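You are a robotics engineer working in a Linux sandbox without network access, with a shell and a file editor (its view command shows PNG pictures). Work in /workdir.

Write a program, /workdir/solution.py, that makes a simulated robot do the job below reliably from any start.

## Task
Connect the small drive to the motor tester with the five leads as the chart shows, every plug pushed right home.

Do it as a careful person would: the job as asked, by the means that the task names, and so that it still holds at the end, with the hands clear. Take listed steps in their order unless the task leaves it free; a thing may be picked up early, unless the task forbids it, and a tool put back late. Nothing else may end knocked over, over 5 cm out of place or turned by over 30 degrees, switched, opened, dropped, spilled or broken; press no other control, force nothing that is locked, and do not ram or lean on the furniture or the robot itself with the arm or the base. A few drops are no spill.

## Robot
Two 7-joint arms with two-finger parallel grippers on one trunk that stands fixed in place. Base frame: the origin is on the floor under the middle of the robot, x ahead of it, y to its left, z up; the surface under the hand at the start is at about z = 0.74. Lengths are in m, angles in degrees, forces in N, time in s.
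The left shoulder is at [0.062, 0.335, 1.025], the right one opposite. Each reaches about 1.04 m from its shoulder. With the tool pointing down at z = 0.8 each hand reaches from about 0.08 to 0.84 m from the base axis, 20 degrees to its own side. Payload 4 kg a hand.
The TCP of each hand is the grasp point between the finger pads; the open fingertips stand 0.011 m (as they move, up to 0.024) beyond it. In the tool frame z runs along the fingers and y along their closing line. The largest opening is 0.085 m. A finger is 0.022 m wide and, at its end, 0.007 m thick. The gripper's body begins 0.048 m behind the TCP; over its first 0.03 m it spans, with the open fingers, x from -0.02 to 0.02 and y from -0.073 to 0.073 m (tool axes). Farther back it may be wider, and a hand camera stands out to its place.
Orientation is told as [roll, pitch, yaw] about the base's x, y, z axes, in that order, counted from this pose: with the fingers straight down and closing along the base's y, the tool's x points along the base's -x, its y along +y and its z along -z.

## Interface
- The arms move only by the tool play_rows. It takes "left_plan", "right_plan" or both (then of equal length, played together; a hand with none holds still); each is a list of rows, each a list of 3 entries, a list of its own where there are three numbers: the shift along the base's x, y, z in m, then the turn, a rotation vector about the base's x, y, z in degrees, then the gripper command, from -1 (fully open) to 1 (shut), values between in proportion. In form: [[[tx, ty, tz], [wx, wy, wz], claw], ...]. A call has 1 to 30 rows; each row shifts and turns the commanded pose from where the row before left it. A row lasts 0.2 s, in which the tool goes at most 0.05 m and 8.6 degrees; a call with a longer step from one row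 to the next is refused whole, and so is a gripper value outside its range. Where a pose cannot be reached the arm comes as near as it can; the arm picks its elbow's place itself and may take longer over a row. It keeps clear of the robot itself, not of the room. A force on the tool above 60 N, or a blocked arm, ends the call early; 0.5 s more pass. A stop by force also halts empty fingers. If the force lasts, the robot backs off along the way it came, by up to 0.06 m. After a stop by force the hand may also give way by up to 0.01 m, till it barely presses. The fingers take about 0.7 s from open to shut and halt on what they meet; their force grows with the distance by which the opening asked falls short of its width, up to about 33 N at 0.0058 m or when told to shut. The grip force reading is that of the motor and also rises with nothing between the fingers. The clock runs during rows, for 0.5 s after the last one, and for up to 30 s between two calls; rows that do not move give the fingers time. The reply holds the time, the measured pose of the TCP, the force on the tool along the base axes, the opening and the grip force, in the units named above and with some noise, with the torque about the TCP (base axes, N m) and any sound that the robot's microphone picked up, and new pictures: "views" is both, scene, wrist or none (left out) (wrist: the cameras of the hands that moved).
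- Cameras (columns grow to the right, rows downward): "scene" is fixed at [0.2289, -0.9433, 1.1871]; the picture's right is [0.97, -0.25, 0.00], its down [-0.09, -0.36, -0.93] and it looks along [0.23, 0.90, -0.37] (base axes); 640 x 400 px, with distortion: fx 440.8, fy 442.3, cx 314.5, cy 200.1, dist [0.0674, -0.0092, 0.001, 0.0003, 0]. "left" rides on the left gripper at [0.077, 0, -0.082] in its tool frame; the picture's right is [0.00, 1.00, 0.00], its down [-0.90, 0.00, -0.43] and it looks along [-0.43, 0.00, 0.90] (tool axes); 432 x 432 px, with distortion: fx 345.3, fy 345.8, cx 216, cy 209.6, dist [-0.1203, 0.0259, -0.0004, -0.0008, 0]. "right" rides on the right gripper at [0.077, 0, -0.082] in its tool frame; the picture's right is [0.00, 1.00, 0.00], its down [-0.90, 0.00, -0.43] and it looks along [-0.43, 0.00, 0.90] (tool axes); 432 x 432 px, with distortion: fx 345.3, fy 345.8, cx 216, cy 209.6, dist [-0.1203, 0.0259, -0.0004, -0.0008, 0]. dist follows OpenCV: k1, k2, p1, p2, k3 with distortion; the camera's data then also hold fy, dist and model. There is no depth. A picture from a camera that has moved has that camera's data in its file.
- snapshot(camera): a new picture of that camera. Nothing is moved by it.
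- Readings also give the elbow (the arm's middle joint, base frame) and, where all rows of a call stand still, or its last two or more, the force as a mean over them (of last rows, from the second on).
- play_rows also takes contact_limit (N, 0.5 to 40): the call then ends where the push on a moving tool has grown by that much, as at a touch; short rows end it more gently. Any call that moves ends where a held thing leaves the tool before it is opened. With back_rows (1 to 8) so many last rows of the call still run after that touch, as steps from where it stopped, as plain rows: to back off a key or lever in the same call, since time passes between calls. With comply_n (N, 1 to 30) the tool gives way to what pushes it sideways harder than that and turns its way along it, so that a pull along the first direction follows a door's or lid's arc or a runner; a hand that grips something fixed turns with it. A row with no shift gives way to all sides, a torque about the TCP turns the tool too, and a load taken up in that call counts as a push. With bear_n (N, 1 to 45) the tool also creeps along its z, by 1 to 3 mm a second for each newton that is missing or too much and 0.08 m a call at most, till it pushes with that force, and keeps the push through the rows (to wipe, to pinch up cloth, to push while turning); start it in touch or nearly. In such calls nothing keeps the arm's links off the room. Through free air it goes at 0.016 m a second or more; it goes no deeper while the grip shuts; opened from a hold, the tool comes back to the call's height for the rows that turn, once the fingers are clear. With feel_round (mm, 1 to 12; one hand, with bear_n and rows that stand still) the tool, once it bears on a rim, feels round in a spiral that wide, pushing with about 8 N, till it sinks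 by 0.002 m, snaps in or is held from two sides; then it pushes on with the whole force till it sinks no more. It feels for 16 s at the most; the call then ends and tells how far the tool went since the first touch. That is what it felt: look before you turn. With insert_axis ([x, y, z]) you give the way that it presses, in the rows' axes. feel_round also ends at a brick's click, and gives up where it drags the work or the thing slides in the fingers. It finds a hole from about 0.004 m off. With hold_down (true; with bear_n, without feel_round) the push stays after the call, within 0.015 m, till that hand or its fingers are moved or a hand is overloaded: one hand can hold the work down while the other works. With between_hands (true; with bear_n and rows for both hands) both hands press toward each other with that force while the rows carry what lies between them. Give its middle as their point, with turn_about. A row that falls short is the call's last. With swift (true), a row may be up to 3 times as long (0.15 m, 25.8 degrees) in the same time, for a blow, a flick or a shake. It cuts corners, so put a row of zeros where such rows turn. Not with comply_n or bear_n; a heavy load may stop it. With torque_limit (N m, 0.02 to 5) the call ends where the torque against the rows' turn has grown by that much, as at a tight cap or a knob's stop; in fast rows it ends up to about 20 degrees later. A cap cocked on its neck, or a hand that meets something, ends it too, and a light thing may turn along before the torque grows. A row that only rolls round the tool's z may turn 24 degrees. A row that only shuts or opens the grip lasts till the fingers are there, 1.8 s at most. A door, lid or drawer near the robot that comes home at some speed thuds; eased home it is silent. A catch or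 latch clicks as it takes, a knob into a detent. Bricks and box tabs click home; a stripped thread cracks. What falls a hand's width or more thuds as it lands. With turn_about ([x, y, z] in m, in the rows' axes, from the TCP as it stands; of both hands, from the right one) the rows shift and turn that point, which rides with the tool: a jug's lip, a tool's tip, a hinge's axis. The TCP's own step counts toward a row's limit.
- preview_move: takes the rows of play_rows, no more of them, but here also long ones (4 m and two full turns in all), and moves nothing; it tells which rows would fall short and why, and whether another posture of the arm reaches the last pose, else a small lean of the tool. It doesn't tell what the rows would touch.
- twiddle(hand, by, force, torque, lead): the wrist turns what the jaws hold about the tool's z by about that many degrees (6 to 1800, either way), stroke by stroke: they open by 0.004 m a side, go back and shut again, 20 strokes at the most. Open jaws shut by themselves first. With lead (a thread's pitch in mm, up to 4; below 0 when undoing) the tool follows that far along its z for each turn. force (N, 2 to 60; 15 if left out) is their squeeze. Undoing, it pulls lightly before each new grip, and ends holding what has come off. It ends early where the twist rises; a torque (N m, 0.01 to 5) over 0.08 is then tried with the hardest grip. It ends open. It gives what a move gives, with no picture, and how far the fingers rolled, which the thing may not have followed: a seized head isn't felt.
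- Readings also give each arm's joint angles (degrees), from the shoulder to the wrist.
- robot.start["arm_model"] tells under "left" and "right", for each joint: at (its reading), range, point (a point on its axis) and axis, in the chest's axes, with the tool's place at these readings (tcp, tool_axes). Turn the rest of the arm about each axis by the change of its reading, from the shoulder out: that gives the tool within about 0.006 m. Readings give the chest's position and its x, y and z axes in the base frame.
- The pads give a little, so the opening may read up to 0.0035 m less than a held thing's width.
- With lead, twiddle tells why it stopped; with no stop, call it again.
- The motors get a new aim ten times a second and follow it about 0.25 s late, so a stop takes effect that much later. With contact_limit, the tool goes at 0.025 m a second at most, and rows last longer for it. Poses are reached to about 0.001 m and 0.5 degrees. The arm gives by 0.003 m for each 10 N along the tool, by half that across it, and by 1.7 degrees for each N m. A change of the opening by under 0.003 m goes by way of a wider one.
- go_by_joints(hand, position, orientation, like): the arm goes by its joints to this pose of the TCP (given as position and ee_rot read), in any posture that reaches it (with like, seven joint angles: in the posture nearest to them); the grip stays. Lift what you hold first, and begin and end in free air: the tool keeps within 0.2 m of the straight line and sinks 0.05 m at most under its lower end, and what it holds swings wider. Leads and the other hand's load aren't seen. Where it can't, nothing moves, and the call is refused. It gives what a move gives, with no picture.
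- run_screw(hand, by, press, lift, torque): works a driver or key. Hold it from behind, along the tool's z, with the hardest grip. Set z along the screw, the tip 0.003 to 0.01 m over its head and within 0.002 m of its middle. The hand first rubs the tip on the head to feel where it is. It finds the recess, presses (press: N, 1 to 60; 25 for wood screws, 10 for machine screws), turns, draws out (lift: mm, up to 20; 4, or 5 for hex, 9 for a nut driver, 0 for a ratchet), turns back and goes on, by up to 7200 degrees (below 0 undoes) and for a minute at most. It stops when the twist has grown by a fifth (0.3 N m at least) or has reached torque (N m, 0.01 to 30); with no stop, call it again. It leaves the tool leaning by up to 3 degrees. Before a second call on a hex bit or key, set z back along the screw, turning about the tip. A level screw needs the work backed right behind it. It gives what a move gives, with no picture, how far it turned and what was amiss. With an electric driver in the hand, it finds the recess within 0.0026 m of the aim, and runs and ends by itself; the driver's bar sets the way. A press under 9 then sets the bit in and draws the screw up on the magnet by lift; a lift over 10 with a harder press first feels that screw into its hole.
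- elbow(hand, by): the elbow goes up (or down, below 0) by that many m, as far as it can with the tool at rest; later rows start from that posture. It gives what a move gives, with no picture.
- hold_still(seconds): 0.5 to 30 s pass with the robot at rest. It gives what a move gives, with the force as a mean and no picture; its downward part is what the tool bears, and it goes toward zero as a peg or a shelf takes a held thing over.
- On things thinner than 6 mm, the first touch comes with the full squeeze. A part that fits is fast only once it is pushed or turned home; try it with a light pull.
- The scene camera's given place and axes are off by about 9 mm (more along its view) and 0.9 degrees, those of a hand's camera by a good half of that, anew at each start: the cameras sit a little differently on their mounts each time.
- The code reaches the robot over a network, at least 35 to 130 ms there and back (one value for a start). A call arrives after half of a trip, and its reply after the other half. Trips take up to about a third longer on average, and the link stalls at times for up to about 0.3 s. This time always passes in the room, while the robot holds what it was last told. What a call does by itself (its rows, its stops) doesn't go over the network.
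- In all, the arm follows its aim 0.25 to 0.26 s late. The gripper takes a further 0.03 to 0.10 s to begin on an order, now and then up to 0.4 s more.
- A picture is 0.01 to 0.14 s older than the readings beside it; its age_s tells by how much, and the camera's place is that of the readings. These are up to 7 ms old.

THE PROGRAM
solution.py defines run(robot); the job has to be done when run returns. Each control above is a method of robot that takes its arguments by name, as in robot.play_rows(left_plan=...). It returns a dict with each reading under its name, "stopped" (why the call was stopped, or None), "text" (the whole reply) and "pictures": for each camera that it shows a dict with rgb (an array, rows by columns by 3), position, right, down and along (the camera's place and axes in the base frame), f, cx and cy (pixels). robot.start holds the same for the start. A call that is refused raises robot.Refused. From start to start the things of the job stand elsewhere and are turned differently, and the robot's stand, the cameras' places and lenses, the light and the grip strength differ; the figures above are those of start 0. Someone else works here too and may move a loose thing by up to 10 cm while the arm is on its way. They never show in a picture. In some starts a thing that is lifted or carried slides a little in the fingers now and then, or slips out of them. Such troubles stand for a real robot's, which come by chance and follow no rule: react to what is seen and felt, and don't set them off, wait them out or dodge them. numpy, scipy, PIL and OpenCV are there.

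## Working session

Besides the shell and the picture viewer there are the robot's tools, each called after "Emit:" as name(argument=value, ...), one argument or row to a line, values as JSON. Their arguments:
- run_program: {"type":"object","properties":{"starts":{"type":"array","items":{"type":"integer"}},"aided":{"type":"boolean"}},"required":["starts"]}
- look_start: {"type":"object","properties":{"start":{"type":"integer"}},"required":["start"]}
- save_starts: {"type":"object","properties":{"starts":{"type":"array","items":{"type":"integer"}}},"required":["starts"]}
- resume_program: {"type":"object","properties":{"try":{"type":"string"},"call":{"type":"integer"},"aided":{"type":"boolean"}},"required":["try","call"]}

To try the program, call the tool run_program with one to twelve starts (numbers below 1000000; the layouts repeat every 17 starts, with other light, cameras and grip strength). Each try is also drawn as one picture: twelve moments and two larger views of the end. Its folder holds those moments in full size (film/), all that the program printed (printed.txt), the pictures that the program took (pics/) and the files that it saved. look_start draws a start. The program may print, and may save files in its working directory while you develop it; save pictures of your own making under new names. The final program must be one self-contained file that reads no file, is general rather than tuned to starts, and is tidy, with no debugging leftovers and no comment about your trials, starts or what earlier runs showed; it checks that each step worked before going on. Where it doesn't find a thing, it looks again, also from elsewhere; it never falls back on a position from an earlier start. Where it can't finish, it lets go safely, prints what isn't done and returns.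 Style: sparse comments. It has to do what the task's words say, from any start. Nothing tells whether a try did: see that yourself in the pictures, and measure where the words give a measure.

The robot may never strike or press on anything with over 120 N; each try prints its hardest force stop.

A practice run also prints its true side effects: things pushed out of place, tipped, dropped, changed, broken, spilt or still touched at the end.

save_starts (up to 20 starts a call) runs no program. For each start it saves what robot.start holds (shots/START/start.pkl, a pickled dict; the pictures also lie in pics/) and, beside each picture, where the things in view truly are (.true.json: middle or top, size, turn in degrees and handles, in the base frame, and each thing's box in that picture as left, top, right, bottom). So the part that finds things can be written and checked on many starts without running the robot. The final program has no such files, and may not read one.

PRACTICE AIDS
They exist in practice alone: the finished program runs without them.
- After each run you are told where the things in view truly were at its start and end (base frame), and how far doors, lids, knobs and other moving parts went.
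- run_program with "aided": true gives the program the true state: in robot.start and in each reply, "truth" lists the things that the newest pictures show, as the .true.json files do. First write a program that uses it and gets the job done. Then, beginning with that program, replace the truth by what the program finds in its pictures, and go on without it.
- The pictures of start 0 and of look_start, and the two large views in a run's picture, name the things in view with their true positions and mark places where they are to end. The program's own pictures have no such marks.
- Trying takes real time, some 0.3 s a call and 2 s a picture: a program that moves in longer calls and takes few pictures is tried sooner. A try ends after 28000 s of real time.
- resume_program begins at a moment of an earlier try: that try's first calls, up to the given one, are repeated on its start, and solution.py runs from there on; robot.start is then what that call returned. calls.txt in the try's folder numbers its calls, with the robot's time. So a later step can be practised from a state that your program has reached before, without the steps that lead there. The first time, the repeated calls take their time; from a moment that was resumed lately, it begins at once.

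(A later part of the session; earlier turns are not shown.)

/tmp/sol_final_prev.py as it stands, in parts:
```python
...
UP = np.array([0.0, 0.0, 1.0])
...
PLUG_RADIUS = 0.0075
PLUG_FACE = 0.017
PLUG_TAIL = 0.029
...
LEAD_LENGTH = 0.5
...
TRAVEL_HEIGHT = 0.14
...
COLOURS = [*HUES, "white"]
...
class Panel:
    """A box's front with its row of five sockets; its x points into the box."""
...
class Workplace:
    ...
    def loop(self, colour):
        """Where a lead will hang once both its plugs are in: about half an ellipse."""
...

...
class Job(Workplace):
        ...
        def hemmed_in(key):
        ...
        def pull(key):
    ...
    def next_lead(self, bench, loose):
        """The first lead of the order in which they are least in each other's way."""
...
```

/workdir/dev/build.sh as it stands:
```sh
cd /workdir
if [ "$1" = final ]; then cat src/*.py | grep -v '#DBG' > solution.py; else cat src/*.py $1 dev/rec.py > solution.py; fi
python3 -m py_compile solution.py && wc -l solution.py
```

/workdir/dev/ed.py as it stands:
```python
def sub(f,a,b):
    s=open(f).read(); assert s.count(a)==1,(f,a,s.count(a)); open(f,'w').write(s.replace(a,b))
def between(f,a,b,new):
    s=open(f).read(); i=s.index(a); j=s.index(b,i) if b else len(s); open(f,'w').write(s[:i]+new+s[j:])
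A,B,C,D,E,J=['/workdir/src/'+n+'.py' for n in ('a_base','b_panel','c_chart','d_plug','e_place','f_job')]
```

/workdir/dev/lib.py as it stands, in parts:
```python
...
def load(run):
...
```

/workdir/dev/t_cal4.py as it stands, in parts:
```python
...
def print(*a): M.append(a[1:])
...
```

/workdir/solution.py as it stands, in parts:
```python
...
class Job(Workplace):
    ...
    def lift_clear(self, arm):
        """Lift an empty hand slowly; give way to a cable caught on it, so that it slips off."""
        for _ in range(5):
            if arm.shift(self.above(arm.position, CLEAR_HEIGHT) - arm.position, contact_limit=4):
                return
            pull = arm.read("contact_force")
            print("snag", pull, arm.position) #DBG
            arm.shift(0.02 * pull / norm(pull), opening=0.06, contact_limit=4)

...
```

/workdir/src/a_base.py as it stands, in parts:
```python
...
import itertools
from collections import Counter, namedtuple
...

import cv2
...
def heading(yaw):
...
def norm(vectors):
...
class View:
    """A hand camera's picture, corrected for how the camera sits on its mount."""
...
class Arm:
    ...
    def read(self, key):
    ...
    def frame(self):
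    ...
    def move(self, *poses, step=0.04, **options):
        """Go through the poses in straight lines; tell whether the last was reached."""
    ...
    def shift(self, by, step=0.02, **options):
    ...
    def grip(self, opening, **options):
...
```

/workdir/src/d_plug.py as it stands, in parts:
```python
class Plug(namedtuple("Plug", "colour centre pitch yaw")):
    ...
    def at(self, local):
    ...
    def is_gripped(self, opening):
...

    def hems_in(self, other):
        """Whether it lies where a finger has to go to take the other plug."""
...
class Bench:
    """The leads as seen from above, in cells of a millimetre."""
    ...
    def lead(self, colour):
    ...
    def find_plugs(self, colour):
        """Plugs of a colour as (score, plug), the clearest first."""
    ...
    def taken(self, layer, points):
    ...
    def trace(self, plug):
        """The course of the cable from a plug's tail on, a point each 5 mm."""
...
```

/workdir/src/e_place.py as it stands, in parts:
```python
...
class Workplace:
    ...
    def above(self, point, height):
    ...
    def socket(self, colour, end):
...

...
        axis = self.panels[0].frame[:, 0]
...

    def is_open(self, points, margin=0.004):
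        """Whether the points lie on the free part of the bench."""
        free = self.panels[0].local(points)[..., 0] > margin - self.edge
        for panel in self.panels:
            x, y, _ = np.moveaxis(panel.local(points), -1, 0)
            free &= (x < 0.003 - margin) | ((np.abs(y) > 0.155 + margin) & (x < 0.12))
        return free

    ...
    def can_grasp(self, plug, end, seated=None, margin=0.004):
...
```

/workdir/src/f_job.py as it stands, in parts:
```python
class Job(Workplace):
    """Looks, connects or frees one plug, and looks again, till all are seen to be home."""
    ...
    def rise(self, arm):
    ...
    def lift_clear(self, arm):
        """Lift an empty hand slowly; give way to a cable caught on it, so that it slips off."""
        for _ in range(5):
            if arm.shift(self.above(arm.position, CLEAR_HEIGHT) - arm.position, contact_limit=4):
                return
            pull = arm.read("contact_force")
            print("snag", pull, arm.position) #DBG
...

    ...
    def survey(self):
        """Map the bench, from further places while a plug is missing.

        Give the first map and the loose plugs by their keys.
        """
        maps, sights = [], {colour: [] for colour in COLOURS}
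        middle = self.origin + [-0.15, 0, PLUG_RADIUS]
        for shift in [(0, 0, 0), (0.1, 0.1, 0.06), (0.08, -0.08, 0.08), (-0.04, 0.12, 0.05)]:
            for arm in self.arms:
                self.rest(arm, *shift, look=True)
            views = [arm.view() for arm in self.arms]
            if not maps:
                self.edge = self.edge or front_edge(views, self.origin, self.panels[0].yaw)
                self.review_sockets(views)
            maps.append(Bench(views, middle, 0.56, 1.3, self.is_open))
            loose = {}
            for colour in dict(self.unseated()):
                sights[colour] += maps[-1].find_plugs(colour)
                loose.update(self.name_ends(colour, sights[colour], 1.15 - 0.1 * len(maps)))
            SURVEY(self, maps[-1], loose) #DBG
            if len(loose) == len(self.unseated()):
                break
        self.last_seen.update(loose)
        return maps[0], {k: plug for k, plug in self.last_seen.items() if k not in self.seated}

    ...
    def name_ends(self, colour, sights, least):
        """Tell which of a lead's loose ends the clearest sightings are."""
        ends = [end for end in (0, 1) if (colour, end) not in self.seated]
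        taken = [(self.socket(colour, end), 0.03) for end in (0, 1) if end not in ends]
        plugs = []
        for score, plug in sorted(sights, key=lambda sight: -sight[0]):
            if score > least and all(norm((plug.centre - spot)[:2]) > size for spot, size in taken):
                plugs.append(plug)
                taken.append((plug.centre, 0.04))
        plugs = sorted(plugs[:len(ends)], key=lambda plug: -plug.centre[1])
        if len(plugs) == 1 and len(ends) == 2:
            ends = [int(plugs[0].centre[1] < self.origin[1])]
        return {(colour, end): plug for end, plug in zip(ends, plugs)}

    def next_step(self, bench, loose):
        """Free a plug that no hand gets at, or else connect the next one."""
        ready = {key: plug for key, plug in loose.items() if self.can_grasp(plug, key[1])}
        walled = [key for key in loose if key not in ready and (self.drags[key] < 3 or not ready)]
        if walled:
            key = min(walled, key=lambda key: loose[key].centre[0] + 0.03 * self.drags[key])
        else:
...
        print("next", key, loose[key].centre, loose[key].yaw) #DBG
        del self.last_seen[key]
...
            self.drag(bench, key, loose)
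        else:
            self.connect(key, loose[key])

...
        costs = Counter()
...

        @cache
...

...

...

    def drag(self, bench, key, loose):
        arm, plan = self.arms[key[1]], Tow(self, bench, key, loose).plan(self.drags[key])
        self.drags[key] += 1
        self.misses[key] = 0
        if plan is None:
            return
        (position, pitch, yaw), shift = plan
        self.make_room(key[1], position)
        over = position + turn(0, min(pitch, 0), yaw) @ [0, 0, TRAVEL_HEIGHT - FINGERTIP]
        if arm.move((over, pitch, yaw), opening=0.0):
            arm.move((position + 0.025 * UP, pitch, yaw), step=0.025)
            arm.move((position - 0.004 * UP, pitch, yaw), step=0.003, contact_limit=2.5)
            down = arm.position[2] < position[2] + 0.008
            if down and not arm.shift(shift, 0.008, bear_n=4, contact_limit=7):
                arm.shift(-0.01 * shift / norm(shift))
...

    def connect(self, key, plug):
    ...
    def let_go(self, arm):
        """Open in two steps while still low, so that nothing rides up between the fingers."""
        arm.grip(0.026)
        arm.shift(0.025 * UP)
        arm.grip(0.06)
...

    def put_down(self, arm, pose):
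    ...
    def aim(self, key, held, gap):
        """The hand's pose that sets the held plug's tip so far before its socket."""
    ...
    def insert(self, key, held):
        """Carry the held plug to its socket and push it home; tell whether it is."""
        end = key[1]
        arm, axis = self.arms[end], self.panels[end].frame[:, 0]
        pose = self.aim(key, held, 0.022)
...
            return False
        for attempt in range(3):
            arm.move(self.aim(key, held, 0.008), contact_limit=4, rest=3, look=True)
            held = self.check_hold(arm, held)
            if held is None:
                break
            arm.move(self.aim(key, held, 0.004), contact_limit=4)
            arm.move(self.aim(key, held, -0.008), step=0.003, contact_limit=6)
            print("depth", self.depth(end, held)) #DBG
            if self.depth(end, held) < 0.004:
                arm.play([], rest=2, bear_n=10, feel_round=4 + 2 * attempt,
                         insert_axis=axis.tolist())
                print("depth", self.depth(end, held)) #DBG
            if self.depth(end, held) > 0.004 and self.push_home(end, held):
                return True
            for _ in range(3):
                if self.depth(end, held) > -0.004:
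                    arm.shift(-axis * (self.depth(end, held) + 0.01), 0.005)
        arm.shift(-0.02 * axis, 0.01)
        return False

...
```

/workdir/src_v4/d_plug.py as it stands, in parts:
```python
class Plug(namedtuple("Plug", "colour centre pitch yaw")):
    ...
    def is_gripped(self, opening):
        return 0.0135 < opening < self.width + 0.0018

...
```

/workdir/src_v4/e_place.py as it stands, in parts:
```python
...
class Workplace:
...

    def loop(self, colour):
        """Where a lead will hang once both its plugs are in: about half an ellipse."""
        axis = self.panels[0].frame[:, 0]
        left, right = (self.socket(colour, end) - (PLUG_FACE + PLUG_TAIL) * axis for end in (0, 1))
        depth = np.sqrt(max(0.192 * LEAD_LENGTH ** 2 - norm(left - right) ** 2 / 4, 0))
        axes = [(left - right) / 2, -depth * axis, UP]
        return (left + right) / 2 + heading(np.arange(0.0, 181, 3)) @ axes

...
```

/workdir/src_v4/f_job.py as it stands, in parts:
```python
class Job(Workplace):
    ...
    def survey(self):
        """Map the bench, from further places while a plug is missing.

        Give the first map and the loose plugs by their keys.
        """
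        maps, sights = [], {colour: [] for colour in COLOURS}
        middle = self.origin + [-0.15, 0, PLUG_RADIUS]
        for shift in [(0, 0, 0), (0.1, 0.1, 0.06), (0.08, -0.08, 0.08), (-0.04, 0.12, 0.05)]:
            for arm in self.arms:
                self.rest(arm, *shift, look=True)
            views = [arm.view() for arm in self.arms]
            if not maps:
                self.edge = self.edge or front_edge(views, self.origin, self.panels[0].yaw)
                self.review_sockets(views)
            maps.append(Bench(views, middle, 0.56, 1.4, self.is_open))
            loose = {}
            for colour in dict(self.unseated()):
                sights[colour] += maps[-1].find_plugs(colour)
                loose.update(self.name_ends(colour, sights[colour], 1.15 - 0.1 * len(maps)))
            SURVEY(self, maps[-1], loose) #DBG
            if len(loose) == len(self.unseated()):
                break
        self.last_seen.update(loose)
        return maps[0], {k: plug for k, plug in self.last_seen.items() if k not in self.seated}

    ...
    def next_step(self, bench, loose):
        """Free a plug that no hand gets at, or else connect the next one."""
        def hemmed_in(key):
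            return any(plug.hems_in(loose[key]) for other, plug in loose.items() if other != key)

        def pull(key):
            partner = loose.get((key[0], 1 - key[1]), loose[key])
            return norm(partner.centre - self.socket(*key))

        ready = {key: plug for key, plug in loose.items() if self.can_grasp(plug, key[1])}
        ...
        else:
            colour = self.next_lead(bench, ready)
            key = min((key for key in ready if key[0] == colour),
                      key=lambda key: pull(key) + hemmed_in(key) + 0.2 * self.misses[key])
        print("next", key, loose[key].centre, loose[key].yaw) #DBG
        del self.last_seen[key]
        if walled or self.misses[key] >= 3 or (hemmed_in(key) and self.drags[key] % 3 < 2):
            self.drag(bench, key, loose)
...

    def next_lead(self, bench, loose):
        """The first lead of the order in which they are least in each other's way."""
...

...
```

View /tmp/a.png

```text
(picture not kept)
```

```bash
cd /workdir && cat > /tmp/e2.py <<'EOF'
exec(open('/workdir/dev/ed.py').read())
sub(J,'arm.shift(0.02 * pull / norm(pull), opening=0.06, contact_limit=4)','arm.shift(0.03 * pull / max(norm(pull), 2), contact_limit=4)')
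sub(J,'''                arm.shift(-0.01 * shift / norm(shift))
        self.rise(arm)
''','''                arm.shift(-0.01 * shift / norm(shift))
        self.lift_clear(arm)
''')
sub(J,'''        arm.grip(0.06)
        self.rise(arm)
''','''        arm.grip(0.06)
        self.lift_clear(arm)
''')
sub(J,'''        pose = self.aim(key, held, 0.022)
        if not arm.move((self.above(pose[0], TRAVEL_HEIGHT), *pose[1:]), pose, step=0.025):
''','''        pose = self.aim(key, held, 0.022)
        wary = {"contact_limit": 10} if norm(arm.read("contact_force")) > 3.5 else {}
        if not arm.move((self.above(pose[0], TRAVEL_HEIGHT), *pose[1:]), pose, step=0.025, **wary):
''')
sub(J,'''            colour = self.next_lead(bench, ready)
            key = min((key for key in ready if key[0] == colour),
                      key=lambda key: pull(key) + hemmed_in(key) + 0.2 * self.misses[key])
''','''            key = self.next_plug(bench, ready)
''')
between(J,'        def hemmed_in(key):','        ready = {key','')
sub(J,'''        if walled or self.misses[key] >= 3 or (hemmed_in(key) and self.drags[key] % 3 < 2):''',
'''        hemmed_in = any(plug.hems_in(loose[key]) for other, plug in loose.items() if other != key)
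        if walled or self.misses[key] >= 3 or (hemmed_in and self.drags[key] % 3 < 2):''')
between(J,'    def next_lead(','    def drag(','''    def next_plug(self, bench, loose):
        """The first plug of the order in which the leads are least in each other's way."""
        costs = Counter()
        for key, other in itertools.permutations(loose, 2):
            now, later = self.hindrance(bench, loose, key, other)
            costs[key, other] += now + 0.15 * self.misses[key] + 0.25 * max(self.drags[key] - 3, 0)
            costs[other, key] += later + 0.1 * (loose[key].centre - self.origin)[0]

        @cache
        def best(waiting):
            half_done = sum((colour, 1 - end) not in waiting for colour, end in waiting)
            totals = [(sum(costs[key, other] for other in waiting) + 0.2 * half_done
                       + best(waiting - {key})[0], key) for key in waiting]
            return min(totals, default=(0, None))

        w, o = frozenset(loose), [] #DBG
        while w: o.append(best(w)[1]); w -= {o[-1]} #DBG
        print("order", " ".join(f"{c}{e}" for c, e in o), round(best(frozenset(loose))[0], 2)) #DBG
        return best(frozenset(loose))[1]

    def hindrance(self, bench, loose, key, other):
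        """How much another plug and its half of a lead hinder taking one: now, and once it is in."""
        plug, (colour, end) = loose[key], other
        gap = norm((self.half_loop(*other) - plug.centre)[:, :2]).min()
        now = 5 * loose[other].hems_in(plug)
        later = 2 * np.exp(-(gap / 0.035) ** 2) + 4 * (not self.can_grasp(plug, key[1], {other}))
        partner = loose.get((colour, 1 - end), loose[other])
        if colour == plug.colour:
            later += norm(plug.centre - self.socket(*other))
        elif norm(loose[other].centre - plug.centre) <= norm(partner.centre - plug.centre):
            zones = [(0.3, plug.at(plug.FLANKS), 0.01), (2, plug.at(plug.TOP), 0.05),
                     (0.7, bench.trace(plug)[:40], 0)]
            now += sum(cost * (bench.taken(bench.lead(colour), zone) > least)
                       for cost, zone, least in zones)
        return now, later

''')
sub(A,'from collections import Counter, namedtuple\n','from collections import Counter, namedtuple\nfrom functools import cache\n')
between(E,'    def loop(','    def is_open(','''    def half_loop(self, colour, end):
        """Where this end's half of a connected lead will hang: about a quarter of an ellipse."""
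        axis = self.panels[0].frame[:, 0]
        near, far = (self.socket(colour, e) - (PLUG_FACE + PLUG_TAIL) * axis for e in (end, 1 - end))
        depth = np.sqrt(max(0.192 * LEAD_LENGTH ** 2 - norm(near - far) ** 2 / 4, 0))
        axes = [(near - far) / 2, -depth * axis, UP]
        return (near + far) / 2 + heading(np.arange(0.0, 91, 3)) @ axes

''')
sub(J,'Bench(views, middle, 0.56, 1.4, self.is_open)','Bench(views, middle, 0.56, 1.3, self.is_open)')
sub(D,'return 0.0135 < opening < self.width + 0.0018','return self.width - 0.0013 < opening < self.width + 0.0018')
EOF
python3 /tmp/e2.py; grep -n "\.loop(" src/*.py; cat dev/prep.py; cat dev/t_y3.py; cat dev/sum.py
```

```text
import sys; sys.path.insert(0,'/workdir/dev')
from lib import *
import os
SRC=''.join(open(f).read() for f in sorted(glob.glob('/workdir/src/*.py')))
open('/tmp/all_src.py','w').write(SRC)
exec(compile(SRC,'/tmp/all_src.py','exec'))
PX=[.56,.56,.61,.66,.51,.61,.61,.66,.66,.61,.61,.61,.56,.61,.56,.66,.61]
MY=[-.1,0,-.1,-.1,.05,-.1,.05,-.1,0,-.15,0,-.05,-.05,0,0,-.1,0]
def recal(run,log):
    k=int(run.split('start')[1])%17; out={}
    for h,s in (('left',1),('right',-1)):
        pics=[r['pictures'][h] for n,_,r in log[1:28] if r and n=='play_rows' and h in (r.get('pictures') or {}) and r[h+'_position'][2]<0.99 and r[h+'_width']>0.08][:6]
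        panel=Panel(np.array([PX[k],MY[k]+s*.15,.797]),0); mount=np.zeros(6); S=[]
        for p in pics:
            v=View(p,mount); seen={i:q for i in range(5) if (q:=measure_socket(v,panel,i)) is not None}
            if len(seen)>2: S.append((p,seen)); panel,mount,err=adjust(panel,mount,S)
        out[h]=(panel,mount,[View(p,mount) for p,_ in S])
    return out
def true_plugs(r):
    out=[]
    for t in r.get('truth') or []:
        if t['name'].endswith('plug'): out.append(t)
    return out
def compare(plug,T):
    T=[t for t in T if t['name'].startswith(plug.colour)]
    if not T: return 'no truth'
    c=plug.at([0.0005 if plug.colour=='white' else 0.003,0,0])
    t=min(T,key=lambda t:norm(np.array(t['centre'])-c))
    return f"err {((c-t['centre'])@plug.frame*1000).round(1)} dyaw {(plug.yaw-t['yaw'])%180-90:.1f} yaw {plug.yaw:.0f} pitch {plug.pitch:.1f} tilt {t.get('tilt')}"
PAL=np.array([[255,0,0],[255,220,0],[0,200,0],[40,90,255],[255,255,255]])
def paint(b):
    im=np.einsum('kxy,kc->xyc',b.leads,PAL)+b.top[...,None]*40
    return np.ascontiguousarray(np.clip(im,0,255).astype(np.uint8))
def draw(plug,view,im=None):
    im=cv2.resize(view.rgb,None,fx=3,fy=3,interpolation=cv2.INTER_CUBIC)
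    P=view.project(plug.at(outline(plug,view)[0]))
    for p in P: cv2.circle(im,tuple(np.round(p*3+1).astype(int).tolist()),1,(255,0,255),-1)
    c=np.clip((P.mean(0)*3).astype(int),[150,260],[1296-150,1296-260])
    return im[c[1]-260:c[1]+260,c[0]-150:c[0]+150][::-1,::-1]
exec(open('/workdir/dev/prep.py').read())
S=pickle.load(open('dev/surv.pkl','rb'))
def wash(p,tint,k,gain=1):
    rgb=p['rgb'].astype(np.float32); w=np.exp([tint[0],0,tint[1]])
    return dict(p,rgb=np.uint8(np.clip(gain*((1-k)*rgb+k*200*w),0,255)))
for k,gain in [(0,1),(0.15,1),(0.1,1.2),(0,0.55)]:
    M=[];F=[];N=[]
    for run,(P,V,T) in S.items():
        if int(run.split('start')[1])%17==15 or run.endswith('t59'): continue
        job=Job.__new__(Job); job.panels=[Panel(*p) for p in P]; job.edge=0.314
        vs=[View(wash(p,t,k,gain),m,t) for p,m,t in V]
        b=Bench(vs,job.origin+[-0.15,0,PLUG_RADIUS],0.56,1.4,job.is_open); m=[];f=[]
        for c in COLOURS:
            tr=[np.array(t['centre']) for t in T if t['name'].startswith(c)]
            fs=b.find_plugs(c); good=[s for s,p in fs if within(p.centre,tr,0.012)]+[0,0]
            m.append(good[1]); f.append(max([s for s,p in fs if not within(p.centre,tr,0.012)]+[0]))
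        M.append(m);F.append(f);N.append(run[5:])
    M=np.array(M);F=np.array(F)
    print(k,gain,'min',M.min(0).round(2),[N[i] for i in M.argmin(0)],'mean',M.mean(0).round(2),'false',F.max(0).round(2),flush=True)
import sys,re
# one line per round
for run in sys.argv[1:]:
    print('==',run); out=''
    for l in open(run+'/moves.txt'):
        if l.startswith('>>> '):
            w=l[4:].split(); t=l[4:].strip()
            if w[0]=='SURVEY':
                print(out); out=w[1]+(' '+re.sub(r"[\[\]'(),]|array",'',t[t.index('missing'):]).replace('missing','miss') if 'missing []' not in t or 'BAD' in t else '')
            elif w[0]=='next': out+=' '+re.sub(r"[(',)]",'',w[1]+w[2])
            elif w[0]=='drag': out+=' DRAG %.1f'%float(t.split('cost ')[1].split()[0])
            elif w[0]=='way_in': out+=' w%.2f/%.2f'%(float(w[1]),float(w[2])) if float(w[1])+float(w[2])>0.01 else ''
            elif w[0] in('depth','short'): out+=' %s%.1f'%(w[0][0],float(w[1])*1000)
            elif w[0]=='hold': out+=' h%.2f'%float(w[1])
            elif w[0]=='slid': out+='/'+w[2]
            elif w[0]=='check':
                g=float(w[-1]); out+=' c'+w[1][2]+'%.1f'%(g*1000) if g>0.0006 else '.'
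            elif w[0]=='press': out+=' p%.0f'%-float(w[1])
            elif w[0] in('order','inspect','chart'): pass
            else: out+=' <'+re.sub(r'(\d\.\d{4})\d+',r'\1',t)[:70]+'>'
        else:
            for m in re.findall(r'heard: ([a-z, ]+)',l): out+=' '+m.upper().replace('SNAP','*')
            if 'out of reach' in l: out+=' REACH'
            if 'blocked' in l: out+=' BLOCKED'
            if 'left the' in l or 'slipped' in l: out+=' LOST'
    print(out)
```

```bash
cd /workdir && cat > /tmp/e3.py <<'EOF'
exec(open('/workdir/dev/ed.py').read())
sub(D,'return self.width - 0.0013 < opening < self.width + 0.0018','return -0.0015 < opening - self.width < 0.0018')
sub(J,'''            if score > least and all(norm((plug.centre - spot)[:2]) > size for spot, size in taken):
''','''            if score > least and all(size < norm((plug.centre - spot)[:2]) < LEAD_LENGTH + 0.1
                                     for spot, size in taken):
''')
EOF
python3 /tmp/e3.py; cat > dev/t_ord.py <<'EOF'
exec(open('/workdir/dev/prep.py').read())
import time
S=pickle.load(open('dev/surv.pkl','rb'))
start=pickle.load(open(sorted(glob.glob('shots/*/start.pkl'))[0],'rb'))
class R: pass
R.start=start
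seen=set()
for run,(P,V,T) in S.items():
    k=int(run.split('start')[1])%17
    if k in seen: continue
    seen.add(k)
    job=Job(R); job.panels=[Panel(*p) for p in P]; job.edge=0.314
    job.wiring=[dict(red=0,yellow=1,blue=2,green=3,white=4),dict(green=0,blue=1,red=2,yellow=3,white=4)]
    assert job.socket('red',0)[1]>job.socket('white',0)[1]
    vs=[View(p,m,t) for p,m,t in V]
    b=Bench(vs,job.origin+[-0.15,0,PLUG_RADIUS],0.56,1.3,job.is_open)
    loose={}
    for c in COLOURS: loose.update(job.name_ends(c,b.find_plugs(c),1.0))
    ready={k:p for k,p in loose.items() if job.can_grasp(p,k[1])}
    t=time.time(); print(k,len(loose),len(ready),end=' '); job.next_plug(b,ready)
print(time.time()-t)
EOF
python3 dev/t_ord.py; for r in runs/013*; do echo $r $(grep -m1 ">>> order" $r/moves.txt); done
```

```text
1 10 5 order yellow1 green1 red0 blue1 blue0 2.28
15 9 6 order blue0 green1 green0 red0 red1 white1 2.65
4 10 6 order red1 green0 yellow0 yellow1 white0 white1 1.83
6 10 6 order red0 yellow0 green1 white1 blue1 blue0 2.32
10 10 9 order yellow0 green0 green1 red0 red1 blue0 blue1 white0 white1 1.85
11 10 10 order yellow1 green1 green0 yellow0 red0 red1 white0 white1 blue0 blue1 2.56
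12 10 8 order yellow1 green0 red0 red1 white0 white1 blue1 blue0 2.06
13 10 8 order yellow0 green1 white0 red0 red1 white1 blue0 blue1 2.81
14 10 8 order green1 blue1 white0 red0 red1 yellow0 yellow1 white1 3.29
16 10 9 order yellow0 yellow1 green1 green0 red1 white0 white1 blue0 blue1 3.35
2 10 7 order yellow1 red1 white1 white0 red0 blue0 blue1 2.46
3 10 7 order yellow0 green0 red1 white0 white1 blue1 blue0 1.89
5 10 8 order green0 yellow0 yellow1 red1 white0 white1 blue0 blue1 2.76
7 10 6 order red0 green1 blue1 blue0 white0 white1 1.45
8 10 7 order yellow0 red1 red0 white0 white1 blue0 blue1 1.74
9 10 8 order green1 green0 red0 red1 white0 white1 blue0 blue1 2.12
0 10 9 order green0 red1 red0 yellow0 yellow1 blue0 blue1 white0 white1 2.49
0.5997304916381836
runs/013_start51 >>> order ('red', 'yellow', 'green', 'blue', 'white') 0.02
runs/013_start52 >>> order ('yellow', 'green', 'red', 'blue', 'white') 5.36
runs/013_start53 >>> order ('green', 'yellow', 'red', 'white', 'blue') 0.54
runs/013_start55 >>> order ('red', 'blue', 'yellow', 'green', 'white') 4.82
runs/013_start57 >>> order ('red', 'white', 'yellow', 'green', 'blue') 5.91
runs/013_start58 >>> order ('red', 'yellow', 'green', 'blue', 'white') -0.59
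runs/013_start59 >>> order ('yellow', 'green', 'red', 'white', 'blue') 0.43
runs/013_start60 >>> order ('green', 'yellow', 'red', 'white', 'blue') -0.49
runs/013_start63 >>> order ('yellow', 'green', 'red', 'white', 'blue') -0.63
runs/013_start64 >>> order ('green', 'yellow', 'red', 'white', 'blue') 0.75
runs/013_start66 >>> order ('green', 'blue', 'yellow', 'red', 'white') 7.4
runs/013_start67 >>> order ('yellow', 'red', 'green', 'white', 'blue') 1.54
```

```bash
cd /workdir && sh dev/build.sh && awk 'length>100 && !/#DBG/ {print FILENAME": "FNR}' src/*.py
```

```text
1339 solution.py
src/e_place.py: 59
src/f_job.py: 175
```

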